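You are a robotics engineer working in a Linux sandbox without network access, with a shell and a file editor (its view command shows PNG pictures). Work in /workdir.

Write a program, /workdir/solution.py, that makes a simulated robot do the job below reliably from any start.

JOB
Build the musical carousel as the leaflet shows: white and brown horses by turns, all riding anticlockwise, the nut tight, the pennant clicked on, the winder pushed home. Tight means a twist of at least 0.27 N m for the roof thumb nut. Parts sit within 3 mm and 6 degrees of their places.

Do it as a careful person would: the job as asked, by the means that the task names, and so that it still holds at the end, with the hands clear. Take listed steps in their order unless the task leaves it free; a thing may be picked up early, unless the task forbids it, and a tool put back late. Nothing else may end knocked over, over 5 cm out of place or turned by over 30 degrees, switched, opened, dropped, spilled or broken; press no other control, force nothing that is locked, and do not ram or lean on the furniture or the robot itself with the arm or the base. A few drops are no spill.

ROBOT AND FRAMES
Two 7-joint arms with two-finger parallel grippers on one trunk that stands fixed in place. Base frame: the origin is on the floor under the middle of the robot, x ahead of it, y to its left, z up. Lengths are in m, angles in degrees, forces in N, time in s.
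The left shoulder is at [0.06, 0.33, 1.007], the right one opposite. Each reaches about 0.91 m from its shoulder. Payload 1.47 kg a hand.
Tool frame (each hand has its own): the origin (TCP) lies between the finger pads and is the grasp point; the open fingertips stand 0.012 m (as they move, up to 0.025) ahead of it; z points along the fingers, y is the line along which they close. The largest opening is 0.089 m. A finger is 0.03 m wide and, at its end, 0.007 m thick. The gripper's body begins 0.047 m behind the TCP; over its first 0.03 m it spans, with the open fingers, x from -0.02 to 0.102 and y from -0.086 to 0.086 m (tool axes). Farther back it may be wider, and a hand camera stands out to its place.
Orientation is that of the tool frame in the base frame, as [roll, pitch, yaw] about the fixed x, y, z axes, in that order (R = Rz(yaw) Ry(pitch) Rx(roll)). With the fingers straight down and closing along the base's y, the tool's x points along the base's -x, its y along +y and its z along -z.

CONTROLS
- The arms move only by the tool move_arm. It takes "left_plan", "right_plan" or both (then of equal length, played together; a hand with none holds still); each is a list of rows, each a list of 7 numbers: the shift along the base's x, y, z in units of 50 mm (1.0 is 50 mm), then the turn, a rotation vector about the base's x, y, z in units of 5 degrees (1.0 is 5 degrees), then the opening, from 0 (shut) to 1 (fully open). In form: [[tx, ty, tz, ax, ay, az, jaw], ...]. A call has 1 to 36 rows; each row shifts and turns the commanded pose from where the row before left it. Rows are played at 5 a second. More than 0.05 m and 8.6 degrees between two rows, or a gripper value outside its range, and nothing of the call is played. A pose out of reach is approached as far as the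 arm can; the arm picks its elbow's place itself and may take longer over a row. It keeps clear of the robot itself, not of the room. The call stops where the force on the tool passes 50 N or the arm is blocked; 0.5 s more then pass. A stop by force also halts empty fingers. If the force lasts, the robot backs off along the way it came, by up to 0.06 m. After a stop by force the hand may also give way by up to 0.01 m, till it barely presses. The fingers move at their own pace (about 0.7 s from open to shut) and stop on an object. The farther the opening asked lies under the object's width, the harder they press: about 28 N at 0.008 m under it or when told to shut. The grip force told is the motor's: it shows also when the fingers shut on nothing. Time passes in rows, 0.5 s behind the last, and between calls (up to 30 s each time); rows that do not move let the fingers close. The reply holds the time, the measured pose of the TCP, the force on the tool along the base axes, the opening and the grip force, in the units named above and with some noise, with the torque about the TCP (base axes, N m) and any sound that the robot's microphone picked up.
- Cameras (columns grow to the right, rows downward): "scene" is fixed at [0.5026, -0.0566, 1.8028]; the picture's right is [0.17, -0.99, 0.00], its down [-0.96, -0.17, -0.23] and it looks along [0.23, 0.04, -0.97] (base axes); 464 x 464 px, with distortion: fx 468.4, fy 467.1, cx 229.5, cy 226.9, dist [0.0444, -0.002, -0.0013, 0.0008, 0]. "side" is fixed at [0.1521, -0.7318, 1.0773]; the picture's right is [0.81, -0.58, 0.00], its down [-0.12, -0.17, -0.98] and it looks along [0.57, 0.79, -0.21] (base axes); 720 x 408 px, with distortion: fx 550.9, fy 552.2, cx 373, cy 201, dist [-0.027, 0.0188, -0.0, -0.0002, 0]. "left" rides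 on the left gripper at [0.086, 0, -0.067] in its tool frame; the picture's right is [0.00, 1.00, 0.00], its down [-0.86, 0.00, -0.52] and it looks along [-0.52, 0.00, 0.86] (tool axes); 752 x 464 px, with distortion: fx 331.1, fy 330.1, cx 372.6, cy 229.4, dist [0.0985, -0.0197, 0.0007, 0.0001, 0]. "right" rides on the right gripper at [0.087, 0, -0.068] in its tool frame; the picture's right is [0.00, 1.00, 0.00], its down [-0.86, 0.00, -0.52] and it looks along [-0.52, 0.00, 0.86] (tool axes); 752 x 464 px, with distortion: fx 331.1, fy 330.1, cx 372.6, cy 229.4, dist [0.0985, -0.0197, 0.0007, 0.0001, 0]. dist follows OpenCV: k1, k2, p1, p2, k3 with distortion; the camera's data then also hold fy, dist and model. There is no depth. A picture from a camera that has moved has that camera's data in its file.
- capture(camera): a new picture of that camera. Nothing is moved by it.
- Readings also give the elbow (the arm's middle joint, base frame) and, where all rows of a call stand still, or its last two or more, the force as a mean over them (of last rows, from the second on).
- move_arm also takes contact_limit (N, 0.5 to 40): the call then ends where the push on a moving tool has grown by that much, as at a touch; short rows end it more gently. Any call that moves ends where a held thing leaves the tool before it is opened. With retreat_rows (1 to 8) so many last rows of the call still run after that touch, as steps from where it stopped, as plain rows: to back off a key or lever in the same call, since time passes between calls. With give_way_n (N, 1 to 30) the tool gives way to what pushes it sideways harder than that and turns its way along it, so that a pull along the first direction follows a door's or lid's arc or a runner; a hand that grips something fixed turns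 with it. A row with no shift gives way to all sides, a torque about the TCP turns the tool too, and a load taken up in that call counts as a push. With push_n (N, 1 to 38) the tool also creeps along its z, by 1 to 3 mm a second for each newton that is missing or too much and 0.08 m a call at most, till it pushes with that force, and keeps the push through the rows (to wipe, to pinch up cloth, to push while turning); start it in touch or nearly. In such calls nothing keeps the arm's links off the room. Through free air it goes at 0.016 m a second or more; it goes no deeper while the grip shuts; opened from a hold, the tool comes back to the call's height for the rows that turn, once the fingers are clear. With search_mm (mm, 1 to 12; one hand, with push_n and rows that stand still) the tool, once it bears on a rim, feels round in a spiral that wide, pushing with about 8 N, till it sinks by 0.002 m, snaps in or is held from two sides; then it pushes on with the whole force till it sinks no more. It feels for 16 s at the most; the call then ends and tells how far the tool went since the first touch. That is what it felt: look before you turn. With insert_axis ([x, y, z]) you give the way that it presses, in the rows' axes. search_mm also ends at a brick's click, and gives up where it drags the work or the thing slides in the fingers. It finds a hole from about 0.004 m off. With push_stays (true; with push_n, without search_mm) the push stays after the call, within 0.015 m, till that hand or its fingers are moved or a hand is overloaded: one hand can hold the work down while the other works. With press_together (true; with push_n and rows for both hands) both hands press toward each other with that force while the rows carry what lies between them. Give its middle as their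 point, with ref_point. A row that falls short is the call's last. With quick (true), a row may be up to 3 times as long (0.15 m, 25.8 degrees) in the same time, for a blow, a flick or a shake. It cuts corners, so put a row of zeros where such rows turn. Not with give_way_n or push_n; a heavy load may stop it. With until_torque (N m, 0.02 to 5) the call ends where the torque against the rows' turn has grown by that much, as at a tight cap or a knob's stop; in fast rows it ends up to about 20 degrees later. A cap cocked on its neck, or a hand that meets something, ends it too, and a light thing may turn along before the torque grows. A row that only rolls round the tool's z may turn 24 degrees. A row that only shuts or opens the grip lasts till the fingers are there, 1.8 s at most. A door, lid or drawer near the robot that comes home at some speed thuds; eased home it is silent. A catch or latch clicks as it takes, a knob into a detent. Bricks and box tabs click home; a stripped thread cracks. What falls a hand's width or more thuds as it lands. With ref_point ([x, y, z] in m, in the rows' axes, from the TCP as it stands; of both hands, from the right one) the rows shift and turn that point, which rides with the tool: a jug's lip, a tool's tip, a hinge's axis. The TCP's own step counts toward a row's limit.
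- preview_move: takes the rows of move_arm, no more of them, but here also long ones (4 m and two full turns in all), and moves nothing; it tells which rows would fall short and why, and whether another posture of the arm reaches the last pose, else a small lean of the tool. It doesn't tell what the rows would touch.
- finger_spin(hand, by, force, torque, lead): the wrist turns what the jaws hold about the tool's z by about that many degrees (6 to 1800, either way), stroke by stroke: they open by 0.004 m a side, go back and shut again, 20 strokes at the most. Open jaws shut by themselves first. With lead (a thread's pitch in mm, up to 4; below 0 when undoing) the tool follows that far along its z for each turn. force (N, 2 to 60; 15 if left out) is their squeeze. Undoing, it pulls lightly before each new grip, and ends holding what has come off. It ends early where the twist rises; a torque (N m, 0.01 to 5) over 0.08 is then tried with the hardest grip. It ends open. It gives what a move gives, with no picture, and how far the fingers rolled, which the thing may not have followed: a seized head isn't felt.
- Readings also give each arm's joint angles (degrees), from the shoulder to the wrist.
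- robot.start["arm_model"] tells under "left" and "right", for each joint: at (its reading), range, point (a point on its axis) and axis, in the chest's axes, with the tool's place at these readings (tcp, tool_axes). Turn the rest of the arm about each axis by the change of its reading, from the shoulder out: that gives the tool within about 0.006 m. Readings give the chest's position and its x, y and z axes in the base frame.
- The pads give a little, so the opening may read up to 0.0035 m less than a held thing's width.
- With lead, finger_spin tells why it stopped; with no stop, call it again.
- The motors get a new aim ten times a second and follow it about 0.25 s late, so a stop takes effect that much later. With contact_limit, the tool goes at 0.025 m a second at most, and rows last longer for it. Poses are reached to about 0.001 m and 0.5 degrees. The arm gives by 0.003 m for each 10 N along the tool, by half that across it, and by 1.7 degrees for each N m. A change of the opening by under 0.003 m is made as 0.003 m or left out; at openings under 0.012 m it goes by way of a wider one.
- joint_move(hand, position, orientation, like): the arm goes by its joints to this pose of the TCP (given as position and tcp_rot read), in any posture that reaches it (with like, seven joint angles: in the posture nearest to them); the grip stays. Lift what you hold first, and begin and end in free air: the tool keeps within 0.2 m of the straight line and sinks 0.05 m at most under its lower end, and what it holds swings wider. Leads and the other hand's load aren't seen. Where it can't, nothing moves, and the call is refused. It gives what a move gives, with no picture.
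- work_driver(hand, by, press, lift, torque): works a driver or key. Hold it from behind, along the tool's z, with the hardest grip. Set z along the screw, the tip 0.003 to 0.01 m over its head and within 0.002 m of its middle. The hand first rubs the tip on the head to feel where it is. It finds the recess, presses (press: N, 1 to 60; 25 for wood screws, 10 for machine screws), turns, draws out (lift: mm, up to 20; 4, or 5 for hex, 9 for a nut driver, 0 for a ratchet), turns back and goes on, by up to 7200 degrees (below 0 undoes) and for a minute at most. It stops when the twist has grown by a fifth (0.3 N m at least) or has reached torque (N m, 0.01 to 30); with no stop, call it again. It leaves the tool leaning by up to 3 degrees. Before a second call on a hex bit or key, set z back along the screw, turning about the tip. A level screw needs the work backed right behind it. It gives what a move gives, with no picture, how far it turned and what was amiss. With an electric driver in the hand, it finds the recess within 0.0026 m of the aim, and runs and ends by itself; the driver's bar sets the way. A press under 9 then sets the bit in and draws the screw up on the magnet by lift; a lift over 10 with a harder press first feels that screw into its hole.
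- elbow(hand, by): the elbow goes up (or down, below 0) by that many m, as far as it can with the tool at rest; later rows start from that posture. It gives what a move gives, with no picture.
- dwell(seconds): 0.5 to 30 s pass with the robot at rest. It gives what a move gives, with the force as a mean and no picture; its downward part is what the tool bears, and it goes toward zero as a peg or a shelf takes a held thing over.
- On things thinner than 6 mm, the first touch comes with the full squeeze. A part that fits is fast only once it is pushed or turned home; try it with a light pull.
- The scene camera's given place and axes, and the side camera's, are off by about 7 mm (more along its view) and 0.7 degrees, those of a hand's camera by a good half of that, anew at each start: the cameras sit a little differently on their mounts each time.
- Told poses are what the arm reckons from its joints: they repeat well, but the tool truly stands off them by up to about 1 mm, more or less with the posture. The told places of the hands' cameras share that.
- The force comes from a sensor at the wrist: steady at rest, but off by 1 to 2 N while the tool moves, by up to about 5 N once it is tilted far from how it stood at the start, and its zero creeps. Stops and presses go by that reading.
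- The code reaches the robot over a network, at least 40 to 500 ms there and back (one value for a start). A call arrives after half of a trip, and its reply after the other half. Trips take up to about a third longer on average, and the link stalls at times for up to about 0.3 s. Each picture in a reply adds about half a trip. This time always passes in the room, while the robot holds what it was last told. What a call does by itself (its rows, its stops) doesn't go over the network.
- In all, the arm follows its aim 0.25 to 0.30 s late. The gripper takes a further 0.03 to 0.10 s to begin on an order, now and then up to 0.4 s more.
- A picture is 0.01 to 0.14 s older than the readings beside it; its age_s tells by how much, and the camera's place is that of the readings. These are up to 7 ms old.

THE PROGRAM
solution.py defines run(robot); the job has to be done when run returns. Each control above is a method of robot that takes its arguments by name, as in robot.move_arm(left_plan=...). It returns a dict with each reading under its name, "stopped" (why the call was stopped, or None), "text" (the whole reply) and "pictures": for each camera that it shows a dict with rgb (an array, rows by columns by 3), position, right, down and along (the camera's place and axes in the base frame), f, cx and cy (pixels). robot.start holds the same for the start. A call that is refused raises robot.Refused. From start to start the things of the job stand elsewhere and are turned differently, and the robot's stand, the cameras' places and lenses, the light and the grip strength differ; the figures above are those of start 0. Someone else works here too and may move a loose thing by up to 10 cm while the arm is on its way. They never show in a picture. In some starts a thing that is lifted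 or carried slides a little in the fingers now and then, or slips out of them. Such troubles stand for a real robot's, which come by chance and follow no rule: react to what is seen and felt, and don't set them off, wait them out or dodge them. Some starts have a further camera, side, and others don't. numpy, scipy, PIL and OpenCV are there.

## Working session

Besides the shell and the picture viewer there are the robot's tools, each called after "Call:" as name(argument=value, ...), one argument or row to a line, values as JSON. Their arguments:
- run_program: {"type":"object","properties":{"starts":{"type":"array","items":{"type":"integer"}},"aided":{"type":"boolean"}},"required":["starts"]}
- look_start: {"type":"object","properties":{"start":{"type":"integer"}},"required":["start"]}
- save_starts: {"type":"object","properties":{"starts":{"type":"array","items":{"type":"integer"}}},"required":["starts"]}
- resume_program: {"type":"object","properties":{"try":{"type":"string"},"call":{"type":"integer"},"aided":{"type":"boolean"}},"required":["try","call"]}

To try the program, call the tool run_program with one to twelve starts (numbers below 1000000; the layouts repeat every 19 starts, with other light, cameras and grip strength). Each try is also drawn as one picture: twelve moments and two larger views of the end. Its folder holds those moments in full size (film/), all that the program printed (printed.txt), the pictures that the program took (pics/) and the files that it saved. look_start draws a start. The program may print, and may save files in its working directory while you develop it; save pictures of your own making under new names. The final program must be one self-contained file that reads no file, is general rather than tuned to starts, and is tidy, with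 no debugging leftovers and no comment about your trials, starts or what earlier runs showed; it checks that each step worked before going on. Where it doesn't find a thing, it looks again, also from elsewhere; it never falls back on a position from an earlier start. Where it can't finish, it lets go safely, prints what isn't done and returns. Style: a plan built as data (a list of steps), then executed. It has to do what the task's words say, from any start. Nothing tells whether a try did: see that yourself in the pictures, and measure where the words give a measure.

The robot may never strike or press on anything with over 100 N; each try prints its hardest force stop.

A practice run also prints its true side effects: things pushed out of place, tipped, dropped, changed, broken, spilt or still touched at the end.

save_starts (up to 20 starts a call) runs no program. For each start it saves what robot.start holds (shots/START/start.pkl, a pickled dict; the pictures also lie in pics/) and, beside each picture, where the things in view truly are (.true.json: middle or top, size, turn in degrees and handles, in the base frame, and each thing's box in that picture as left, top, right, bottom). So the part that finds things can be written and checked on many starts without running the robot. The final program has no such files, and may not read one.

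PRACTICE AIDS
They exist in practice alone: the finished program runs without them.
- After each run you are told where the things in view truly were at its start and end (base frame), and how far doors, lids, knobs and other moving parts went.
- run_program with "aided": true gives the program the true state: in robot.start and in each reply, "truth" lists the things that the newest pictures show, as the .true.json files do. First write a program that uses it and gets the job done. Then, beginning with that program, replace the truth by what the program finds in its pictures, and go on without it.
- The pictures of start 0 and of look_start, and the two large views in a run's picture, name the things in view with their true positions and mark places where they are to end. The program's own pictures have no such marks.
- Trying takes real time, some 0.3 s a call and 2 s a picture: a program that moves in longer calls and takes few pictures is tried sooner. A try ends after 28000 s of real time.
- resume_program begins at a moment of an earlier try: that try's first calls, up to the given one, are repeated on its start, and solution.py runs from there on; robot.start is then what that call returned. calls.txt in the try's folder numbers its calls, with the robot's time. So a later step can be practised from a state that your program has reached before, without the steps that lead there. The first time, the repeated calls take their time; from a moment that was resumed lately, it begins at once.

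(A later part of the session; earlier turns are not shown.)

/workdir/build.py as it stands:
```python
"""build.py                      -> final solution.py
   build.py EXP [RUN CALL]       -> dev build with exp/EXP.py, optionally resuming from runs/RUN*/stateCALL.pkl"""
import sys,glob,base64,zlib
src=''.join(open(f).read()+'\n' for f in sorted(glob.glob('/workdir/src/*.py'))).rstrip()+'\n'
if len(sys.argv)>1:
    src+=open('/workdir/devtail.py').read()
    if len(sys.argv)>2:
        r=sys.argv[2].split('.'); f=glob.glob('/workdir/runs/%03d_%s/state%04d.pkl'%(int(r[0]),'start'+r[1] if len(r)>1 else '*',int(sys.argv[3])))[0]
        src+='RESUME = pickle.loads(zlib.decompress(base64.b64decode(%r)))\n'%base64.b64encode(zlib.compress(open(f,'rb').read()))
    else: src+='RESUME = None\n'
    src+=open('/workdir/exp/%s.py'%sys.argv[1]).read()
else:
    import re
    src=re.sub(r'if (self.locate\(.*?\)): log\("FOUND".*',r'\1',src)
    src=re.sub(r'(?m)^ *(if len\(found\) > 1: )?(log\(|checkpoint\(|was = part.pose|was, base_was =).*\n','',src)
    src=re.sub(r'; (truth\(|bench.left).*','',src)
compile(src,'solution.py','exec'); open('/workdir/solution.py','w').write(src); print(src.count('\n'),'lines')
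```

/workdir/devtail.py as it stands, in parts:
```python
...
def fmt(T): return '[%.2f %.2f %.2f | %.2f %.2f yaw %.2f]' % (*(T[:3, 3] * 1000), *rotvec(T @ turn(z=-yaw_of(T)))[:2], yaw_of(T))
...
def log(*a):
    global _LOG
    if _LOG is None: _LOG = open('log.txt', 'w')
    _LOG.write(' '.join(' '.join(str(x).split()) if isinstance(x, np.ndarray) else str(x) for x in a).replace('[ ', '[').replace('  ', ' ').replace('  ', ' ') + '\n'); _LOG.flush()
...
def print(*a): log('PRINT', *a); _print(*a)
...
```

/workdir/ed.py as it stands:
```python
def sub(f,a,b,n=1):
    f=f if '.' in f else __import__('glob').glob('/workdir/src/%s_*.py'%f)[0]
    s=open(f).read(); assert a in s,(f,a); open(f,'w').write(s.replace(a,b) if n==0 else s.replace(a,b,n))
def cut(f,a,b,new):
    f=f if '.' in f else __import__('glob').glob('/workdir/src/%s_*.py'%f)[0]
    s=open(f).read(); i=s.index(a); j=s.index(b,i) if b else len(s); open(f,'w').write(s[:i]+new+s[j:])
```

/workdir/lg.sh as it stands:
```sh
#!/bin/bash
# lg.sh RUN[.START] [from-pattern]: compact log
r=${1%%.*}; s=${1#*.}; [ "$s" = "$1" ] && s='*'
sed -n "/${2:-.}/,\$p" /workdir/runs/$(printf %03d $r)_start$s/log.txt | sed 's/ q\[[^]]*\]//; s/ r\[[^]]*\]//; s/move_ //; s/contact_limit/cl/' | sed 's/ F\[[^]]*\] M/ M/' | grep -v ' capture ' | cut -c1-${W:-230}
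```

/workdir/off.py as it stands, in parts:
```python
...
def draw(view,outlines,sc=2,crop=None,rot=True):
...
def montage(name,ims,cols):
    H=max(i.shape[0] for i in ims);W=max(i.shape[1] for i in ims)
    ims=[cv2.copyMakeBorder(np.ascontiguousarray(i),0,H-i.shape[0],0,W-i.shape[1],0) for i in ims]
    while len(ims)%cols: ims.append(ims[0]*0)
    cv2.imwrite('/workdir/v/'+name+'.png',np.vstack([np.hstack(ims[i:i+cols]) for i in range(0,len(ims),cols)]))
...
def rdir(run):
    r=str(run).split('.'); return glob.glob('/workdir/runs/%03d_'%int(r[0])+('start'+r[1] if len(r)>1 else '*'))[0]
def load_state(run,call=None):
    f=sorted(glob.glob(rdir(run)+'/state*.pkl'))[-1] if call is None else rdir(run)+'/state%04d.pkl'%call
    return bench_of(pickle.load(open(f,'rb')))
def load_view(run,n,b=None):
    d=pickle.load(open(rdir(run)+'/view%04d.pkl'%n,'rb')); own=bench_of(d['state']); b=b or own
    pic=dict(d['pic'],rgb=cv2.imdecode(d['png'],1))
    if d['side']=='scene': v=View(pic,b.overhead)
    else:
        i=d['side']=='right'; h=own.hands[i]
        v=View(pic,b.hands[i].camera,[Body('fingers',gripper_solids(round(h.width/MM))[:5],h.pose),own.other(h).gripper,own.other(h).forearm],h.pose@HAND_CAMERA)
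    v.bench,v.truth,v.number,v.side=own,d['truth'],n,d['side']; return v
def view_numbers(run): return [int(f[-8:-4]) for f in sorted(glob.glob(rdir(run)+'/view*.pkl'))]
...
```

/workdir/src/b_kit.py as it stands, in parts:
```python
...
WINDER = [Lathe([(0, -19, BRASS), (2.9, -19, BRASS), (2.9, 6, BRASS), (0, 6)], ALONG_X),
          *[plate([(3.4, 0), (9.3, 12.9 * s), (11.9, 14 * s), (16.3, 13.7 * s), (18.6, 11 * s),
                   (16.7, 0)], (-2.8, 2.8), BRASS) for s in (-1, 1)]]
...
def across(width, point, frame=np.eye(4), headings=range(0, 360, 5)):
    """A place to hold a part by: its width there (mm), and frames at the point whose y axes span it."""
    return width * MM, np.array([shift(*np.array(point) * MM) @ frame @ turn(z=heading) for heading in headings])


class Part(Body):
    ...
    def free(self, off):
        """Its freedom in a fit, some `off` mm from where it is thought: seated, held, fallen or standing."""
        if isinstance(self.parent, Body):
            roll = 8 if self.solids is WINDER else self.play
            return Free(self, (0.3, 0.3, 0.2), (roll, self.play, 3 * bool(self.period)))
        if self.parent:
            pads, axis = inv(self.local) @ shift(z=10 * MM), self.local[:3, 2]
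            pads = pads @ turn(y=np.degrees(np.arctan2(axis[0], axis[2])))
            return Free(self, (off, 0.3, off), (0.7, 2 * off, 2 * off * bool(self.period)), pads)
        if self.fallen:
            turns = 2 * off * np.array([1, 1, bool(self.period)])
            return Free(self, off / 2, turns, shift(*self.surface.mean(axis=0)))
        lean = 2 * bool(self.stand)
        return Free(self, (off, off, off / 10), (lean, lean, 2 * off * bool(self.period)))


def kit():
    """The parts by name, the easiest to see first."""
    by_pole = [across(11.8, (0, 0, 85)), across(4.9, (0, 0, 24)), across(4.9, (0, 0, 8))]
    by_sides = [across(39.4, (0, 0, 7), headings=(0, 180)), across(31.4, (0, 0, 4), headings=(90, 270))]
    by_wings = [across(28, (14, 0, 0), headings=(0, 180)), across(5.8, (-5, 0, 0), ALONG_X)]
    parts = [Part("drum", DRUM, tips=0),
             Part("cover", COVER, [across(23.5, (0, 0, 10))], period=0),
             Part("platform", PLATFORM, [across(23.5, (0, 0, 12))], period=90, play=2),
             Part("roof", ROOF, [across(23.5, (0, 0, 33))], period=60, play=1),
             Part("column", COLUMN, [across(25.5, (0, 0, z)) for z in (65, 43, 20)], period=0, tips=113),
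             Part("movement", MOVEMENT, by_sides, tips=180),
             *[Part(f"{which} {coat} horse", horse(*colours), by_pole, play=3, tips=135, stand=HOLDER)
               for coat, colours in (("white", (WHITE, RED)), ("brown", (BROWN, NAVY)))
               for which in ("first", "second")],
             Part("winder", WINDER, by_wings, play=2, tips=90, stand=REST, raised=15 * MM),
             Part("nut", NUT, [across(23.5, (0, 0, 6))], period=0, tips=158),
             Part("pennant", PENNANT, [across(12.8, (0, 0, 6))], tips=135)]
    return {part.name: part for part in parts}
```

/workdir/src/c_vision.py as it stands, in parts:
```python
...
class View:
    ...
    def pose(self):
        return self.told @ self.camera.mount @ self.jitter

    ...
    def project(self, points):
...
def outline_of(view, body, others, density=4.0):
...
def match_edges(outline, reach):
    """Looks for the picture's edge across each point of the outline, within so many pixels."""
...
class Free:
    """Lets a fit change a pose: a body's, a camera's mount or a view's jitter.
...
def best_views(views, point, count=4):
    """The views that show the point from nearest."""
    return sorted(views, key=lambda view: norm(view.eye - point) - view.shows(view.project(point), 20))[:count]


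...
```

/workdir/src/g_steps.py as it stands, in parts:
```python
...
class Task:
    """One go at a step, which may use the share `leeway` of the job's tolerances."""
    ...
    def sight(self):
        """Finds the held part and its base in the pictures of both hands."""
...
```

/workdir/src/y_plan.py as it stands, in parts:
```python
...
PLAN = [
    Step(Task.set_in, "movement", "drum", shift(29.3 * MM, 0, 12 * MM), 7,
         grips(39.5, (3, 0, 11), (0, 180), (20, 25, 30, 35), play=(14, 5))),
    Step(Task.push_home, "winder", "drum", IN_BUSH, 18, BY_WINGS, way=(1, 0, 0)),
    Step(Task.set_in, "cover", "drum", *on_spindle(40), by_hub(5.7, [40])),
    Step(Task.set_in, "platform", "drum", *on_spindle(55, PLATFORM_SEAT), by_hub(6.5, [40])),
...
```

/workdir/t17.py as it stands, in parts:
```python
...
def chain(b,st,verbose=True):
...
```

```bash
cd /workdir; cat > t32.py <<'E'
from off import *
b=load_view('41.107',view_numbers('41.107')[-1]).bench; p=b.parts['movement']
vs=best_views([load_view('41.107',n,b) for n in view_numbers('41.107')[-10:]],p.middle,2); ims=[]
for w in vs:
    c=w.project(p.middle); ims.append(draw(w,[],2,(c[0]-110,c[1]-90,c[0]+110,c[1]+90)))
b=load_view('41.102',70).bench; p=b.parts['winder']
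for n in (74,75):
    w=load_view('41.102',n); b=w.bench; p=b.parts['winder']; c=w.project(p.pose[:3,3]); os_=[outline_of(w,q,b.things,2.5) for q in (p,b.parts['drum'])]
    for o in os_: match_edges(o,2)
    ims.append(draw(w,os_,3,(c[0]-73,c[1]-60,c[0]+73,c[1]+60)))
montage('a',ims,2)
E
python t32.py
```

```text
(no output)
```

View /workdir/v/a.png

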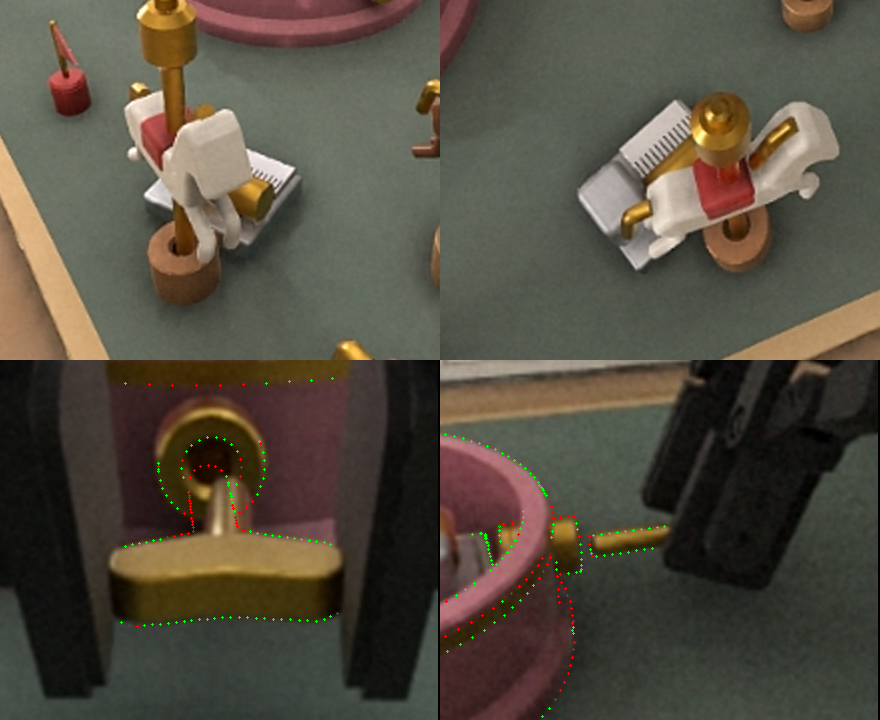

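```bash
cd /workdir; sed -n '/^MOVEMENT/,/^WINDER/p' src/b_kit.py; cat t17.py; for d in runs/04[01]_* runs/038_*; do awk '/STEP push home/{n++} n==1&&/^REFIT/&&!r{r=$2" "$3" "NF} n==1&&/^SIGHT/&&!s{s=$2" "$3" "$4" "$6" "$7" "$9} n==1&&/^SIGHT/{c++} /STEP set in the cover/{exit} END{print substr(FILENAME,6,12), s, "refit", r, "sights", c}' $d/log.txt; done
```

```text
MOVEMENT = [bevelled((-15.7, 15.7), (-19.7, 19.7), (0.3, 7.9), 0.6, STEEL),
            bevelled((-8.8, 8.8), (-19.5, -6.1), (6, 25.7), 1.6, STEEL),
            box((-15, -1), (-4, 18), (7, 10.4), STEEL),
            Lathe([(0, -4.8, BRASS), (5.9, -4.8, BRASS), (5.9, 18.9, BRASS), (0, 18.9)],
                  shift(5 * MM, 0, 14.3 * MM) @ ALONG_Y)]
WINDER = [Lathe([(0, -19, BRASS), (2.9, -19, BRASS), (2.9, 6, BRASS), (0, 6)], ALONG_X),
from t14 import *
def chain(b,st,verbose=True):
    p=b.parts[st.part]; out=[]
    for _ in range(4):
        c=choose_grip(b,st,b.hands)
        if c: out.append('OK %s'%c[0].side[0]); return out
        try: ds=[Detours(b,st).best()]
        except NoGrip: ds=[]
        for d in ds:
            i=0 if d.depth==13 else 1 if d.depth else 2
            c=choose_grip(b,d,b.hands)
            if not c: out.append('no%d'%i); continue
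            h,g,seat=c; B=b.named(d.base).pose
            take=p.pose@g.tool; goal=B@seat
            put(h,h.rest,0.05); r1=h.route(take@BACK_OFF,b.obstacles(h),b.edge)
            put(h,shift(z=0.025)@take,g.width); h.held=p; p.parent=h; p.local=inv(g.tool)
            r2=h.route(h.bringing(B@d.before(seat)),b.obstacles(h),b.edge); h.held=None; p.parent=None; put(h,h.rest,WIDEST)
            out.append('d%d %s w%.0f c%.1f t%.0f>%.0f lean%.0f at(%.0f %.0f) r%s/%s'%(i,h.side[0],g.width/MM,g.cost,180-tilt_of(take),180-tilt_of(goal@g.tool),tilt_of(goal),*goal[:2,3]/MM,r1 and len(r1),r2 and len(r2)))
            p.pose=goal; p.fallen=tilt_of(goal)>45
            if 5<tilt_of(goal)<45: p.pose=shift(*goal[:2,3],b.board.pose[2,3])@turn(z=yaw_of(goal))
            break
        else: break
    return out+['FAIL']
if __name__=='__main__':
  for s in sys.argv[1:]:
    run='34.'+s; L=pickle.load(open('v/dr%s.pkl'%run,'rb')); call=int(sorted(glob.glob(rdir(run)+'/state*.pkl'))[0][-8:-4])
    gone=[n for n,p in load_state(run).parts.items() if p.pose is None]
    for n in gone:
        i=[k for k,st in enumerate(PLAN) if st.part==n][0]; D=load_state(run,call).parts['drum'].pose
        b=built(*D[:2,3],yaw_of(D),0,run,call)
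        for p in b.parts.values(): p.home=shift(*p.pose[:2,3],b.board.pose[2,3])@turn(z=yaw_of(p.pose))
        for st in PLAN[:i]:
            p=b.parts[st.part]; p.parent,p.local=b.parts[st.base],st.seat
            if st.wheel>0: p.parent.local=p.parent.local@turn(z=st.wheel); p.parent.wheeled=90
        p=b.parts[n]; p.pose,p.fallen=L[n]
        if p.pose is None: print(s,n,'not found'); continue
        t=time.time(); print(s,n,'(%.0f %.0f %.0f t%.0f)'%(*p.pose[:3,3]/MM,tilt_of(p.pose)),*chain(b,PLAN[i]),'%.0fs'%(time.time()-t),sep=' | ',flush=True)
040_start88/ [0.07 0.37 0.17 0.22 0.20 -0.85] refit [0.56 0.53 25 sights 1
040_start89/ [-0.53 0.11 0.01 0.12 0.55 -0.18] refit [0.67 0.63 25 sights 1
040_start90/ [0.51 0.13 -0.21 0.08 0.12 -0.31] refit [0.64 0.6 25 sights 1
040_start91/ [-0.64 -0.04 -0.53 0.22 0.42 0.26] refit [0.75 0.72] 3 sights 1
040_start92/ [0.26 0.46 0.25 0.10 0.31 -1.28] refit [0.57 0.55 25 sights 1
040_start93/ [-0.88 0.08 0.34 0.10 0.02 -0.17] refit [0.63 0.61 25 sights 1
040_start94/ [0.08 -0.03 0.33 0.01 -0.32 0.10] refit [0.61 0.61 25 sights 1
040_start95/ [-0.06 0.12 -0.30 0.07 0.89 -0.27] refit [0.86 0.82] 3 sights 1
040_start96/ [-0.09 -0.73 0.42 -0.03 2.33 2.55] refit [0.58 0.55 25 sights 1
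040_start97/ [0.15 -0.04 -0.09 0.06 0.49 0.18] refit [0.51 0.47 25 sights 1
040_start98/ [-1.47 0.18 -0.15 0.04 -0.47 -0.59] refit [0.62 0.61 25 sights 1
040_start99/ [-0.62 -0.14 0.25 0.04 0.91 0.30] refit [0.73 0.7 4 sights 1
041_start100 [-0.05 -0.18 0.09 -0.02 0.11 0.46] refit [0.61 0.58 25 sights 1
041_start101 [-0.22 0.18 -0.11 0.08 0.71 -0.49] refit [0.73 0.69] 3 sights 1
041_start102 [-0.70 -1.47 0.53 -0.21 3.82 4.79] refit [0.61 0.56 25 sights 4
041_start103 [0.03 -0.25 -0.09 0.00 0.71 0.79] refit [0.76 0.72] 3 sights 1
041_start104 [-0.21 0.27 0.01 0.16 -0.15 -0.70] refit [0.64 0.6 25 sights 1
041_start105 [0.82 0.20 -0.25 0.07 -2.75 -0.52] refit [0.66 0.63 25 sights 1
041_start106 [-0.31 -0.32 0.52 0.14 0.98 1.03] refit [0.76 0.73] 3 sights 1
041_start107  refit  sights 
041_start108 [-1.11 -0.04 0.48 0.06 0.13 0.16] refit [0.67 0.63 25 sights 1
041_start109 [0.23 -0.04 0.30 -0.03 0.20 0.11] refit [0.65 0.61 25 sights 1
041_start110 [-0.34 -0.08 0.20 0.08 0.44 0.19] refit [0.77 0.73] 3 sights 1
041_start111 [0.43 0.09 0.27 0.03 -0.02 -0.28] refit [0.67 0.64 25 sights 1
038_start64/ [0.06 -0.10 0.56 0.08 0.36 0.35] refit [0.73 0.71] 3 sights 1
038_start65/ [0.51 0.20 -0.28 -0.00 -0.83 -0.63] refit [0.62 0.55 25 sights 1
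038_start66/ [-1.56 0.01 -1.26 -0.00 -4.47 -0.12] refit [0.51 0.56 25 sights 1
038_start67/ [0.02 0.27 -0.15 0.09 0.47 -0.67] refit [0.5 0.44 25 sights 1
038_start68/  refit  sights 
038_start69/ [0.12 0.15 1.26 0.07 0.71 -0.38] refit [0.62 0.56 25 sights 1
038_start70/ [-1.73 -0.36 -0.40 0.13 0.63 1.21] refit [0.71 0.66] 3 sights 1
038_start71/ [0.15 0.14 0.94 0.14 0.29 -0.29] refit [0.59 0.57 25 sights 1
038_start72/ [-0.84 0.06 -0.49 0.03 0.76 -0.15] refit [0.73 0.68] 3 sights 1
038_start73/ [0.60 0.33 -0.18 0.05 -0.05 -0.96] refit [0.57 0.55 25 sights 1
038_start74/ [-0.59 -0.07 -0.08 0.07 0.40 0.26] refit [0.59 0.55 25 sights 1
038_start75/ [-0.24 0.19 0.31 0.02 0.22 -0.56] refit [0.74 0.71] 3 sights 1
```

```bash
cd /workdir; python - <<'E'
from ed import *
sub('b','''            return Free(self, (off, 0.3, off), (0.7, 2 * off, 2 * off * bool(self.period)), pads)
''','''            yaw = 0.8 if self.solids is WINDER else 2 * off * bool(self.period)
            return Free(self, (off, 0.3, off), (0.7, 2 * off, yaw), pads)
''')
sub('b','''across(31.4, (0, 0, 4), headings=(90, 270))]''','''across(31.4, (0, 0, 4), headings=(90, 270)),
                across(13.4, (0, -12.8, 21), headings=(0, 180)), across(17.6, (0, -12.8, 21), headings=(90, 270))]''')
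E
cat > t33.py <<'E'
from t17 import *
b=load_state('41.107'); print(fmt(b.parts['movement'].pose)); t=time.time(); print(chain(b,PLAN[0]),time.time()-t)
for run,call in (('41.102',64),('40.96',None),('41.105',None),('38.66',None)):
    call=call or int([l for l in open(rdir(run)+'/log.txt') if 'lined winder' in l][0].split()[1])
    b=load_state(run,call); vs=[load_view(run,n,b) for n in (call+1,call+2)]
    for v in vs:
        v.fingers=v.fingers[:1]; b.hands[v.side=='right'].look=(lambda v=v: v)
    t=Task(b,PLAN[1]); t.hand,t.watcher=b.hands[::-1]; log=lambda *a: a[0]=='SIGHT' and print(run,*a); t.sight()
E
python t33.py
```

```text
[602.25 -98.32 749.83 | 0.00 0.00 yaw -154.69]
['d2 l w13 c4.5 t0>0 lean0 at(585 182) r24/17', 'OK r'] 13.059281587600708
REFIT [0.61 0.56 0.38 0.57 0.26 0.57 0.57 0.57 0.34 0.56 0.38 0.55 0.32 0.37 0.17 0.55 0.57 0.57 0.57 0.58 0.57 0.55 0.56 0.55]
SIGHT [-0.09 0.12 -0.74 | 0.16 -0.02 yaw -0.10] base [-0.23 0.31 -0.02 | 0.00 0.00 yaw 0.29] [0.48, 0.82, 0.56, 0.82]
REFIT [0.61 0.59 0.34 0.6  0.3  0.57 0.59 0.57 0.2  0.34 0.34 0.58 0.29 0.34 0.14 0.59 0.58 0.57 0.59 0.6  0.56 0.54 0.54 0.54]
SIGHT [0.86 0.08 -0.88 | 0.07 0.03 yaw -0.16] base [-0.76 -0.06 -0.01 | 0.00 0.00 yaw -0.19] [0.47, 0.83, 0.49, 0.82]
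REFIT [0.65 0.63 0.63 0.63 0.18 0.63 0.62 0.45 0.51 0.63 0.28 0.55 0.15 0.27 0.16 0.63 0.63 0.63 0.63 0.63 0.63 0.63 0.63 0.63]
SIGHT [0.60 0.20 -0.33 | 0.11 -2.85 yaw -0.33] base [0.09 -0.11 -0.01 | 0.00 0.00 yaw -0.44] [0.55, 0.83, 0.71, 0.81]
REFIT [0.51 0.57 0.55 0.57 0.25 0.58 0.57 0.54 0.37 0.59 0.29 0.52 0.21 0.28 0.15 0.58 0.57 0.57 0.58 0.57 0.57 0.56 0.53 0.51]
SIGHT [-0.99 0.33 -1.04 | 0.10 -4.10 yaw -0.57] base [-0.81 -1.01 -0.03 | 0.00 0.00 yaw 0.43] [0.52, 0.75, 0.49, 0.86]
```

```bash
cd /workdir; for a in "104 platform" "105 roof"; do set -- $a; W=140 ./lg.sh 41.$1 "STEP set in the $2" | grep -v REFIT | sed -E 's/ T\[[^]]*\]//' | awk '/PRINT/{exit} 1' | tail -7; grep -m2 "FOUND" runs/041_start$1/log.txt; done; rm -rf old/src_042; cp -r src old/src_042; python build.py full; python lint.py | grep undefined; nohup sh -c 'for p in movement winder nut pennant column horse roof platform cover; do python t25.py $p 100 116; done' > /tmp/t25.txt 2>&1 &
```

```text
 #105 l n36 t270 p[645.7 242.5 830.2] F[-0.3 0. -0.8] w49.9 g0
 #106 l n1 t271 p[645.5 242.6 830.4] M[-0.38 0.21 -0.93] w49.9 g0
TAKE platform [0.28 -0.15 -0.00 | 0.00 0.00 yaw -0.02] err [0.11 0.12 0.33 | -0.03 0.01 yaw 0.05] pla 77/454
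 #108 l n3 t273 p[638.1 255.1 811.4] F[-0.6 0.3 -0.7] w38.7 g0
 #109 l n8 {'cl': 4} t275 p[627.8 275.2 784.5] F[-0.3 0.4 -0.8] w38.7 g0
 #110 l n2 t277 p[627.8 275. 784.6] M[-0.47 0.47 -0.74] w0.0 g22
CHECKPOINT 110 trouble cpu 41
FOUND platform [689.67 241.53 748.99 | 0.00 0.00 yaw -2.27]
 #294 r n8 {'cl': 4} t593 p[767.3 -260. 804.5] F[0.1 -0.3 -0.2] w38.7 g0
 #295 r n2 t594 p[767.2 -260. 804.5] F[0.1 -0.2 -0.2] w38.7 g0
 #296 r n2 t595 p[767.9 -260.9 804.5] F[0. -0.1 -0.2] w38.7 g0
 #297 r n2 t596 p[767.1 -261.3 804.3] F[0. 0.1 -0.2] w38.7 g0
 #298 r n2 t597 p[767.1 -261.2 804.3] F[0. 0. -0.1] w38.7 g0
 #299 r n2 t598 p[767.9 -260.8 804.4] M[0.06 -0.02 -0.19] w0.0 g23
CHECKPOINT 299 trouble cpu 96
FOUND roof [771.83 -155.74 748.25 | 0.00 0.00 yaw -88.12]
FOUND roof [771.42 -154.86 748.22 | 0.00 0.00 yaw -88.06]
2294 lines
```

Call:
run_program(
  starts=[112,113,114,115,116,117,118,119,120,121,122,123],
)

```text
start 112: the program ran to its end; ended at 1481 s after 679 calls; force stops 0; side effects: none; picture: runs/042_start112/film.png
truly, at the start (base frame, m): carousel drum middle [0.701, 0.003, 0.854], turned -92.0 degrees; music movement middle [0.58, 0.173, 0.762], turned -92.0 degrees; drum cover middle [0.778, 0.282, 0.756], turned -92.0 degrees; carousel platform middle [0.618, 0.29, 0.758], turned -92.0 degrees; white carousel horse middle [0.569, -0.129, 0.797], turned -92.0 degrees; brown carousel horse middle [0.566, -0.219, 0.797], turned -92.0 degrees; white carousel horse middle [0.564, -0.309, 0.797], turned -92.0 degrees; brown carousel horse middle [0.632, -0.176, 0.797], turned -92.0 degrees; mirror column middle [0.628, -0.279, 0.792], turned -92.0 degrees; carousel roof middle [0.753, -0.272, 0.769], turned -92.0 degrees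; carousel winder middle [0.655, 0.17, 0.764], turned -92.0 degrees; roof thumb nut middle [0.573, 0.098, 0.761], turned -92.0 degrees; carousel pennant middle [0.57, -0.039, 0.768], turned -92.0 degrees
truly, at the end (base frame, m): carousel drum middle [0.705, 0.006, 0.854], turned -94.0 degrees; music movement middle [0.703, -0.022, 0.774], turned -95.0 degrees; drum cover middle [0.705, 0.007, 0.796], turned -95.0 degrees; carousel platform middle [0.705, 0.007, 0.813], turned -93.0 degrees; white carousel horse middle [0.702, -0.038, 0.856], turned -4.0 degrees; brown carousel horse middle [0.66, 0.008, 0.856], turned -96.0 degrees; white carousel horse middle [0.706, 0.052, 0.856], turned 178.0 degrees; brown carousel horse middle [0.751, 0.007, 0.856], turned 87.0 degrees; mirror column middle [0.705, 0.007, 0.865], turned -93.0 degrees; carousel roof middle [0.705, 0.007, 0.928], turned -94.0 degrees; carousel winder middle [0.7, -0.066, 0.773], turned -94.0 degrees; roof thumb nut middle [0.705, 0.007, 0.961], turned -78.0 degrees; carousel pennant middle [0.705, 0.001, 0.985], turned -94.0 degrees
Once more, since the cover slipped out of the fingers.
Once more, since the pennant slipped out of the fingers.
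The carousel is built.

start 113: the program ran to its end; ended at 1344 s after 645 calls; force stops 0; side effects: none; picture: runs/042_start113/film.png
truly, at the start (base frame, m): carousel drum middle [0.704, 0.007, 0.854], turned -91.0 degrees; music movement middle [0.583, 0.176, 0.762], turned -91.0 degrees; drum cover middle [0.781, 0.287, 0.756], turned -91.0 degrees; carousel platform middle [0.621, 0.294, 0.758], turned -91.0 degrees; white carousel horse middle [0.573, -0.126, 0.797], turned -91.0 degrees; brown carousel horse middle [0.571, -0.216, 0.797], turned -91.0 degrees; white carousel horse middle [0.568, -0.306, 0.797], turned -91.0 degrees; brown carousel horse middle [0.636, -0.172, 0.797], turned -91.0 degrees; mirror column middle [0.633, -0.275, 0.792], turned -91.0 degrees; carousel roof middle [0.758, -0.268, 0.769], turned -91.0 degrees; carousel winder middle [0.658, 0.174, 0.764], turned -91.0 degrees; roof thumb nut middle [0.576, 0.102, 0.761], turned -91.0 degrees; carousel pennant middle [0.573, -0.035, 0.768], turned -91.0 degrees
truly, at the end (base frame, m): carousel drum middle [0.709, 0.01, 0.854], turned -94.0 degrees; music movement middle [0.707, -0.018, 0.774], turned -95.0 degrees; drum cover middle [0.709, 0.011, 0.796], turned -94.0 degrees; carousel platform middle [0.708, 0.011, 0.813], turned -94.0 degrees; white carousel horse middle [0.707, -0.033, 0.856], turned -5.0 degrees; brown carousel horse middle [0.663, 0.013, 0.856], turned -95.0 degrees; white carousel horse middle [0.71, 0.057, 0.856], turned 177.0 degrees; brown carousel horse middle [0.755, 0.01, 0.856], turned 85.0 degrees; mirror column middle [0.709, 0.011, 0.865], turned -94.0 degrees; carousel roof middle [0.709, 0.011, 0.928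], turned -94.0 degrees; carousel winder middle [0.703, -0.062, 0.773], turned -94.0 degrees; roof thumb nut middle [0.709, 0.012, 0.961], turned -86.0 degrees; carousel pennant middle [0.708, 0.005, 0.985], turned -96.0 degrees
Once more, since the first brown horse sits 1.2 mm and 4.2 degrees off.
The carousel is built.

start 114: the program ran to its end; ended at 1446 s after 598 calls; force stops 0; side effects: none; picture: runs/042_start114/film.png
truly, at the start (base frame, m): carousel drum middle [0.704, -0.012, 0.854], turned -91.0 degrees; music movement middle [0.582, 0.157, 0.762], turned -91.0 degrees; drum cover middle [0.779, 0.268, 0.756], turned -91.0 degrees; carousel platform middle [0.62, 0.274, 0.758], turned -91.0 degrees; white carousel horse middle [0.573, -0.145, 0.797], turned -91.0 degrees; brown carousel horse middle [0.572, -0.235, 0.797], turned -91.0 degrees; white carousel horse middle [0.57, -0.325, 0.797], turned -91.0 degrees; brown carousel horse middle [0.637, -0.192, 0.797], turned -91.0 degrees; mirror column middle [0.634, -0.294, 0.792], turned -91.0 degrees; carousel roof middle [0.759, -0.287, 0.769], turned -91.0 degrees; carousel winder middle [0.657, 0.155, 0.764], turned -91.0 degrees; roof thumb nut middle [0.576, 0.082, 0.761], turned -91.0 degrees; carousel pennant middle [0.573, -0.055, 0.768], turned -91.0 degrees
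truly, at the end (base frame, m): carousel drum middle [0.708, -0.011, 0.854], turned -92.0 degrees; music movement middle [0.708, -0.04, 0.774], turned -92.0 degrees; drum cover middle [0.708, -0.01, 0.796], turned -92.0 degrees; carousel platform middle [0.708, -0.009, 0.813], turned -91.0 degrees; white carousel horse middle [0.709, -0.054, 0.856], turned -3.0 degrees; brown carousel horse middle [0.663, -0.011, 0.856], turned -92.0 degrees; white carousel horse middle [0.707, 0.036, 0.856], turned -180.0 degrees; brown carousel horse middle [0.752, -0.008, 0.856], turned 88.0 degrees; mirror column middle [0.708, -0.009, 0.865], turned -82.0 degrees; carousel roof middle [0.708, -0.009, 0.928], turned -92.0 degrees; carousel winder middle [0.706, -0.083, 0.773], turned -92.0 degrees; roof thumb nut middle [0.708, -0.009, 0.961], turned -82.0 degrees; carousel pennant middle [0.708, -0.016, 0.985], turned -92.0 degrees
The carousel is built.

start 115: the program ran to its end; ended at 1430 s after 690 calls; force stops 0; side effects: none; picture: runs/042_start115/film.png
truly, at the start (base frame, m): carousel drum middle [0.707, 0.003, 0.854], turned -90.0 degrees; music movement middle [0.582, 0.17, 0.762], turned -90.0 degrees; drum cover middle [0.777, 0.284, 0.756], turned -90.0 degrees; carousel platform middle [0.617, 0.288, 0.758], turned -90.0 degrees; white carousel horse middle [0.578, -0.133, 0.797], turned -90.0 degrees; brown carousel horse middle [0.578, -0.223, 0.797], turned -90.0 degrees; white carousel horse middle [0.578, -0.313, 0.797], turned -90.0 degrees; brown carousel horse middle [0.643, -0.178, 0.797], turned -90.0 degrees; mirror column middle [0.641, -0.281, 0.792], turned -90.0 degrees; carousel roof middle [0.766, -0.271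, 0.769], turned -90.0 degrees; carousel winder middle [0.657, 0.169, 0.764], turned -90.0 degrees; roof thumb nut middle [0.577, 0.095, 0.761], turned -90.0 degrees; carousel pennant middle [0.577, -0.042, 0.768], turned -90.0 degrees; carousel project board middle [0.707, 0.004, 0.751], turned -90.0 degrees
truly, at the end (base frame, m): carousel drum middle [0.71, 0.007, 0.854], turned -91.0 degrees; music movement middle [0.709, -0.022, 0.774], turned -92.0 degrees; drum cover middle [0.71, 0.009, 0.796], turned -92.0 degrees; carousel platform middle [0.71, 0.008, 0.813], turned -1.0 degrees; white carousel horse middle [0.711, -0.037, 0.856], turned -3.0 degrees; brown carousel horse middle [0.666, 0.007, 0.856], turned -93.0 degrees; white carousel horse middle [0.709, 0.053, 0.856], turned -179.0 degrees; brown carousel horse middle [0.756, 0.009, 0.856], turned 86.0 degrees; mirror column middle [0.71, 0.008, 0.865], turned -91.0 degrees; carousel roof middle [0.71, 0.008, 0.928], turned -92.0 degrees; carousel winder middle [0.708, -0.065, 0.773], turned -92.0 degrees; roof thumb nut middle [0.71, 0.008, 0.961], turned -83.0 degrees; carousel pennant middle [0.71, 0.002, 0.985], turned -92.0 degrees
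Once more, since the platform isn't where it was.
The carousel is built.

start 116: the program ran to its end; ended at 1462 s after 703 calls; force stops 0; side effects: none; picture: runs/042_start116/film.png
truly, at the start (base frame, m): carousel drum middle [0.704, 0.017, 0.854], turned -92.0 degrees; music movement middle [0.584, 0.188, 0.762], turned -92.0 degrees; drum cover middle [0.782, 0.297, 0.756], turned -92.0 degrees; carousel platform middle [0.622, 0.304, 0.758], turned -92.0 degrees; white carousel horse middle [0.571, -0.114, 0.797], turned -92.0 degrees; brown carousel horse middle [0.569, -0.204, 0.797], turned -92.0 degrees; white carousel horse middle [0.566, -0.294, 0.797], turned -92.0 degrees; brown carousel horse middle [0.635, -0.161, 0.797], turned -92.0 degrees; mirror column middle [0.63, -0.264, 0.792], turned -92.0 degrees; carousel roof middle [0.756, -0.258, 0.769], turned -92.0 degrees; carousel winder middle [0.659, 0.185, 0.764], turned -92.0 degrees; roof thumb nut middle [0.577, 0.113, 0.761], turned -92.0 degrees; carousel pennant middle [0.572, -0.024, 0.768], turned -92.0 degrees; carousel project board middle [0.704, 0.019, 0.751], turned -92.0 degrees
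truly, at the end (base frame, m): carousel drum middle [0.706, 0.02, 0.854], turned -93.0 degrees; music movement middle [0.705, -0.008, 0.774], turned -94.0 degrees; drum cover middle [0.707, 0.022, 0.796], turned -95.0 degrees; carousel platform middle [0.706, 0.022, 0.813], turned -93.0 degrees; white carousel horse middle [0.706, -0.023, 0.856], turned -6.0 degrees; brown carousel horse middle [0.661, 0.023, 0.856], turned -95.0 degrees; white carousel horse middle [0.707, 0.066, 0.856], turned 179.0 degrees; brown carousel horse middle [0.753, 0.021, 0.856], turned 86.0 degrees; mirror column middle [0.706, 0.022, 0.865], turned -94.0 degrees; carousel roof middle [0.707, 0.022, 0.928], turned -93.0 degrees; carousel winder middle [0.702, -0.052, 0.773], turned -93.0 degrees; roof thumb nut middle [0.706, 0.022, 0.961], turned -84.0 degrees; carousel pennant middle [0.706, 0.015, 0.985], turned -94.0 degrees
Once more, since the fingers didn't get hold of the cover.
Once more, since the second brown horse sits 0.6 mm and 4.1 degrees off.
The carousel is built.

start 117: the program ran to its end; ended at 1524 s after 687 calls; force stops 0; side effects: none; picture: runs/042_start117/film.png
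truly, at the start (base frame, m): carousel drum middle [0.71, -0.002, 0.854], turned -90.0 degrees; music movement middle [0.585, 0.165, 0.762], turned -90.0 degrees; drum cover middle [0.78, 0.28, 0.756], turned -90.0 degrees; carousel platform middle [0.62, 0.283, 0.758], turned -90.0 degrees; white carousel horse middle [0.581, -0.137, 0.797], turned -90.0 degrees; brown carousel horse middle [0.581, -0.227, 0.797], turned -90.0 degrees; white carousel horse middle [0.581, -0.317, 0.797], turned -90.0 degrees; brown carousel horse middle [0.646, -0.182, 0.797], turned -90.0 degrees; mirror column middle [0.645, -0.285, 0.792], turned -90.0 degrees; carousel roof middle [0.77, -0.275, 0.769], turned -90.0 degrees; carousel winder middle [0.66, 0.164, 0.764], turned -90.0 degrees; roof thumb nut middle [0.58, 0.09, 0.761], turned -90.0 degrees; carousel pennant middle [0.58, -0.047, 0.768], turned -90.0 degrees
truly, at the end (base frame, m): carousel drum middle [0.715, 0.006, 0.854], turned -92.0 degrees; music movement middle [0.715, -0.023, 0.774], turned -92.0 degrees; drum cover middle [0.715, 0.007, 0.796], turned -92.0 degrees; carousel platform middle [0.715, 0.008, 0.813], turned -92.0 degrees; white carousel horse middle [0.713, -0.037, 0.856], turned -4.0 degrees; brown carousel horse middle [0.67, 0.009, 0.856], turned -93.0 degrees; white carousel horse middle [0.716, 0.054, 0.856], turned 180.0 degrees; brown carousel horse middle [0.76, 0.008, 0.856], turned 86.0 degrees; mirror column middle [0.715, 0.007, 0.865], turned -92.0 degrees; carousel roof middle [0.715, 0.007, 0.928], turned -92.0 degrees; carousel winder middle [0.712, -0.066, 0.773], turned -92.0 degrees; roof thumb nut middle [0.715, 0.007, 0.961], turned -84.0 degrees; carousel pennant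 middle [0.715, 0.001, 0.985], turned -93.0 degrees
Once more, since the first brown horse sits 0.3 mm and 4.3 degrees off.
The carousel is built.

start 118: the program ran to its end; ended at 1501 s after 658 calls; force stops 0; side effects: none; picture: runs/042_start118/film.png
truly, at the start (base frame, m): carousel drum middle [0.706, -0.018, 0.854], turned -91.0 degrees; music movement middle [0.585, 0.151, 0.762], turned -91.0 degrees; drum cover middle [0.782, 0.262, 0.756], turned -91.0 degrees; carousel platform middle [0.622, 0.269, 0.758], turned -91.0 degrees; white carousel horse middle [0.574, -0.151, 0.797], turned -91.0 degrees; brown carousel horse middle [0.572, -0.241, 0.797], turned -91.0 degrees; white carousel horse middle [0.57, -0.331, 0.797], turned -91.0 degrees; brown carousel horse middle [0.638, -0.197, 0.797], turned -91.0 degrees; mirror column middle [0.635, -0.3, 0.792], turned -91.0 degrees; carousel roof middle [0.76, -0.293, 0.769], turned -91.0 degrees; carousel winder middle [0.66, 0.149, 0.764], turned -91.0 degrees; roof thumb nut middle [0.578, 0.077, 0.761], turned -91.0 degrees; carousel pennant middle [0.575, -0.06, 0.768], turned -91.0 degrees; carousel project board middle [0.706, -0.016, 0.751], turned -91.0 degrees
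truly, at the end (base frame, m): carousel drum middle [0.71, -0.014, 0.854], turned -94.0 degrees; music movement middle [0.709, -0.042, 0.774], turned -94.0 degrees; drum cover middle [0.71, -0.013, 0.796], turned -93.0 degrees; carousel platform middle [0.71, -0.012, 0.813], turned -93.0 degrees; white carousel horse middle [0.71, -0.057, 0.856], turned -4.0 degrees; brown carousel horse middle [0.665, -0.012, 0.856], turned -94.0 degrees; white carousel horse middle [0.71, 0.033, 0.856], turned 179.0 degrees; brown carousel horse middle [0.755, -0.012, 0.856], turned 85.0 degrees; mirror column middle [0.71, -0.013, 0.865], turned -93.0 degrees; carousel roof middle [0.71, -0.013, 0.928], turned -93.0 degrees; carousel winder middle [0.706, -0.086, 0.773], turned -94.0 degrees; roof thumb nut middle [0.71, -0.013, 0.961], turned -84.0 degrees; carousel pennant middle [0.71, -0.019, 0.985], turned -94.0 degrees
Once more, since the roof slipped out of the fingers.
The carousel is built.

start 119: the program ran to its end; ended at 1558 s after 673 calls; force stops 0; side effects: none; picture: runs/042_start119/film.png
truly, at the start (base frame, m): carousel drum middle [0.71, -0.002, 0.854], turned -90.0 degrees; music movement middle [0.585, 0.165, 0.762], turned -90.0 degrees; drum cover middle [0.78, 0.28, 0.756], turned -90.0 degrees; carousel platform middle [0.62, 0.283, 0.758], turned -90.0 degrees; white carousel horse middle [0.581, -0.137, 0.797], turned -90.0 degrees; brown carousel horse middle [0.581, -0.227, 0.797], turned -90.0 degrees; white carousel horse middle [0.581, -0.317, 0.797], turned -90.0 degrees; brown carousel horse middle [0.646, -0.182, 0.797], turned -90.0 degrees; mirror column middle [0.645, -0.285, 0.792], turned -90.0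 degrees; carousel roof middle [0.77, -0.275, 0.769], turned -90.0 degrees; carousel winder middle [0.66, 0.164, 0.764], turned -90.0 degrees; roof thumb nut middle [0.58, 0.09, 0.761], turned -90.0 degrees; carousel pennant middle [0.58, -0.047, 0.768], turned -90.0 degrees
truly, at the end (base frame, m): carousel drum middle [0.713, 0.0, 0.854], turned -91.0 degrees; music movement middle [0.712, -0.028, 0.774], turned -92.0 degrees; drum cover middle [0.713, 0.002, 0.796], turned -91.0 degrees; carousel platform middle [0.713, 0.001, 0.813], turned -1.0 degrees; white carousel horse middle [0.714, -0.044, 0.856], turned -2.0 degrees; brown carousel horse middle [0.666, 0.0, 0.856], turned -92.0 degrees; white carousel horse middle [0.711, 0.046, 0.856], turned -178.0 degrees; brown carousel horse middle [0.755, 0.001, 0.856], turned 87.0 degrees; mirror column middle [0.713, 0.001, 0.865], turned -91.0 degrees; carousel roof middle [0.713, 0.001, 0.928], turned -91.0 degrees; carousel winder middle [0.711, -0.072, 0.773], turned -91.0 degrees; roof thumb nut middle [0.713, 0.002, 0.961], turned -92.0 degrees; carousel pennant middle [0.712, -0.005, 0.985], turned -92.0 degrees
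Once more, since the fingers didn't get hold of the platform.
Once more, since the first brown horse sits 0.4 mm and 4.4 degrees off.
The carousel is built.

start 120: the program ran to its end; ended at 1240 s after 603 calls; force stops 0; side effects: none; picture: runs/042_start120/film.png
truly, at the start (base frame, m): carousel drum middle [0.71, -0.002, 0.854], turned -90.0 degrees; music movement middle [0.585, 0.165, 0.762], turned -90.0 degrees; drum cover middle [0.78, 0.28, 0.756], turned -90.0 degrees; carousel platform middle [0.62, 0.283, 0.758], turned -90.0 degrees; white carousel horse middle [0.581, -0.137, 0.797], turned -90.0 degrees; brown carousel horse middle [0.581, -0.227, 0.797], turned -90.0 degrees; white carousel horse middle [0.581, -0.317, 0.797], turned -90.0 degrees; brown carousel horse middle [0.646, -0.182, 0.797], turned -90.0 degrees; mirror column middle [0.645, -0.285, 0.792], turned -90.0 degrees; carousel roof middle [0.77, -0.275, 0.769], turned -90.0 degrees; carousel winder middle [0.66, 0.164, 0.764], turned -90.0 degrees; roof thumb nut middle [0.58, 0.09, 0.761], turned -90.0 degrees; carousel pennant middle [0.58, -0.047, 0.768], turned -90.0 degrees; carousel project board middle [0.71, 0.0, 0.751], turned -90.0 degrees
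truly, at the end (base frame, m): carousel drum middle [0.713, 0.002, 0.854], turned -90.0 degrees; music movement middle [0.713, -0.026, 0.774], turned -90.0 degrees; drum cover middle [0.712, 0.003, 0.796], turned -91.0 degrees; carousel platform middle [0.712, 0.004, 0.813], turned -89.0 degrees; white carousel horse middle [0.715, -0.041, 0.856], turned 0.0 degrees; brown carousel horse middle [0.666, 0.002, 0.856], turned -91.0 degrees; white carousel horse middle [0.709, 0.049, 0.856], turned -178.0 degrees; brown carousel horse middle [0.759, 0.006, 0.856], turned 90.0 degrees; mirror column middle [0.713, 0.004, 0.865], turned -91.0 degrees; carousel roof middle [0.713, 0.004, 0.928], turned -90.0 degrees; carousel winder middle [0.712, -0.07, 0.773], turned -91.0 degrees; roof thumb nut middle [0.713, 0.004, 0.961], turned -78.0 degrees; carousel pennant middle [0.713, -0.003, 0.985], turned -89.0 degrees
The carousel is built.

start 121: the program ran to its end; ended at 1427 s after 613 calls; force stops 0; side effects: none; picture: runs/042_start121/film.png
truly, at the start (base frame, m): carousel drum middle [0.71, -0.002, 0.854], turned -90.0 degrees; music movement middle [0.585, 0.165, 0.762], turned -90.0 degrees; drum cover middle [0.78, 0.28, 0.756], turned -90.0 degrees; carousel platform middle [0.62, 0.283, 0.758], turned -90.0 degrees; white carousel horse middle [0.581, -0.137, 0.797], turned -90.0 degrees; brown carousel horse middle [0.581, -0.227, 0.797], turned -90.0 degrees; white carousel horse middle [0.581, -0.317, 0.797], turned -90.0 degrees; brown carousel horse middle [0.646, -0.182, 0.797], turned -90.0 degrees; mirror column middle [0.645, -0.285, 0.792], turned -90.0 degrees; carousel roof middle [0.77, -0.275, 0.769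], turned -90.0 degrees; carousel winder middle [0.66, 0.164, 0.764], turned -90.0 degrees; roof thumb nut middle [0.58, 0.09, 0.761], turned -90.0 degrees; carousel pennant middle [0.58, -0.047, 0.768], turned -90.0 degrees
truly, at the end (base frame, m): carousel drum middle [0.713, 0.005, 0.854], turned -91.0 degrees; music movement middle [0.713, -0.023, 0.774], turned -92.0 degrees; drum cover middle [0.713, 0.006, 0.796], turned -91.0 degrees; carousel platform middle [0.713, 0.006, 0.813], turned -91.0 degrees; white carousel horse middle [0.714, -0.038, 0.856], turned -1.0 degrees; brown carousel horse middle [0.668, 0.007, 0.856], turned -92.0 degrees; white carousel horse middle [0.712, 0.051, 0.856], turned 178.0 degrees; brown carousel horse middle [0.756, 0.007, 0.856], turned 90.0 degrees; mirror column middle [0.713, 0.007, 0.865], turned -99.0 degrees; carousel roof middle [0.714, 0.007, 0.928], turned -91.0 degrees; carousel winder middle [0.712, -0.067, 0.773], turned -91.0 degrees; roof thumb nut middle [0.713, 0.007, 0.961], turned -80.0 degrees; carousel pennant middle [0.714, 0.0, 0.985], turned -89.0 degrees
The carousel is built.

start 122: the program ran to its end; ended at 1501 s after 717 calls; force stops 0; side effects: none; picture: runs/042_start122/film.png
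truly, at the start (base frame, m): carousel drum middle [0.712, -0.008, 0.854], turned -90.0 degrees; music movement middle [0.587, 0.158, 0.762], turned -90.0 degrees; drum cover middle [0.781, 0.274, 0.756], turned -90.0 degrees; carousel platform middle [0.621, 0.276, 0.758], turned -90.0 degrees; white carousel horse middle [0.584, -0.144, 0.797], turned -90.0 degrees; brown carousel horse middle [0.584, -0.234, 0.797], turned -90.0 degrees; white carousel horse middle [0.584, -0.324, 0.797], turned -90.0 degrees; brown carousel horse middle [0.649, -0.189, 0.797], turned -90.0 degrees; mirror column middle [0.648, -0.292, 0.792], turned -90.0 degrees; carousel roof middle [0.773, -0.281, 0.769], turned -90.0 degrees; carousel winder middle [0.662, 0.158, 0.764], turned -90.0 degrees; roof thumb nut middle [0.582, 0.083, 0.761], turned -90.0 degrees; carousel pennant middle [0.582, -0.053, 0.768], turned -90.0 degrees
truly, at the end (base frame, m): carousel drum middle [0.715, -0.005, 0.854], turned -90.0 degrees; music movement middle [0.715, -0.033, 0.774], turned -91.0 degrees; drum cover middle [0.715, -0.004, 0.796], turned -91.0 degrees; carousel platform middle [0.714, -0.004, 0.813], turned -90.0 degrees; white carousel horse middle [0.717, -0.049, 0.856], turned -2.0 degrees; brown carousel horse middle [0.759, -0.001, 0.856], turned 89.0 degrees; white carousel horse middle [0.713, 0.04, 0.856], turned -178.0 degrees; brown carousel horse middle [0.669, -0.006, 0.856], turned -91.0 degrees; mirror column middle [0.714, -0.003, 0.865], turned -92.0 degrees; carousel roof middle [0.714, -0.003, 0.928], turned -90.0 degrees; carousel winder middle [0.714, -0.077, 0.773], turned -90.0 degrees; roof thumb nut middle [0.715, -0.003, 0.961], turned -84.0 degrees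; carousel pennant middle [0.715, -0.01, 0.985], turned -91.0 degrees
Once more, since the first brown horse sits 0.9 mm and 4.0 degrees off.
Once more, since the fingers didn't get hold of the roof.
The carousel is built.

start 123: the program ran to its end; ended at 1808 s after 783 calls; force stops 0; side effects: none; picture: runs/042_start123/film.png
truly, at the start (base frame, m): carousel drum middle [0.706, -0.008, 0.854], turned -92.0 degrees; music movement middle [0.587, 0.162, 0.762], turned -92.0 degrees; drum cover middle [0.785, 0.271, 0.756], turned -92.0 degrees; carousel platform middle [0.625, 0.279, 0.758], turned -92.0 degrees; white carousel horse middle [0.574, -0.14, 0.797], turned -92.0 degrees; brown carousel horse middle [0.571, -0.23, 0.797], turned -92.0 degrees; white carousel horse middle [0.568, -0.32, 0.797], turned -92.0 degrees; brown carousel horse middle [0.637, -0.187, 0.797], turned -92.0 degrees; mirror column middle [0.633, -0.289, 0.792], turned -92.0 degrees; carousel roof middle [0.758, -0.283, 0.769], turned -92.0 degrees; carousel winder middle [0.662, 0.159, 0.764], turned -92.0 degrees; roof thumb nut middle [0.579, 0.087, 0.761], turned -92.0 degrees; carousel pennant middle [0.575, -0.049, 0.768], turned -92.0 degrees; carousel project board middle [0.706, -0.007, 0.751], turned -92.0 degrees
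truly, at the end (base frame, m): carousel drum middle [0.711, -0.004, 0.854], turned -96.0 degrees; music movement middle [0.708, -0.032, 0.774], turned -96.0 degrees; drum cover middle [0.711, -0.002, 0.796], turned -76.0 degrees; carousel platform middle [0.711, -0.002, 0.813], turned -95.0 degrees; white carousel horse middle [0.705, -0.047, 0.856], turned -6.0 degrees; brown carousel horse middle [0.755, -0.005, 0.856], turned 83.0 degrees; white carousel horse middle [0.715, 0.045, 0.856], turned 177.0 degrees; brown carousel horse middle [0.666, 0.002, 0.856], turned -97.0 degrees; mirror column middle [0.711, -0.002, 0.865], turned -95.0 degrees; carousel roof middle [0.711, -0.002, 0.928], turned -96.0 degrees; carousel winder middle [0.703, -0.075, 0.773], turned -96.0 degrees; roof thumb nut middle [0.711, -0.002, 0.961], turned -78.0 degrees; carousel pennant middle [0.71, -0.009, 0.985], turned -97.0 degrees
Once more, since the pennant slipped out of the fingers.
Once more, since the pennant slipped out of the fingers.
The carousel is built.
```

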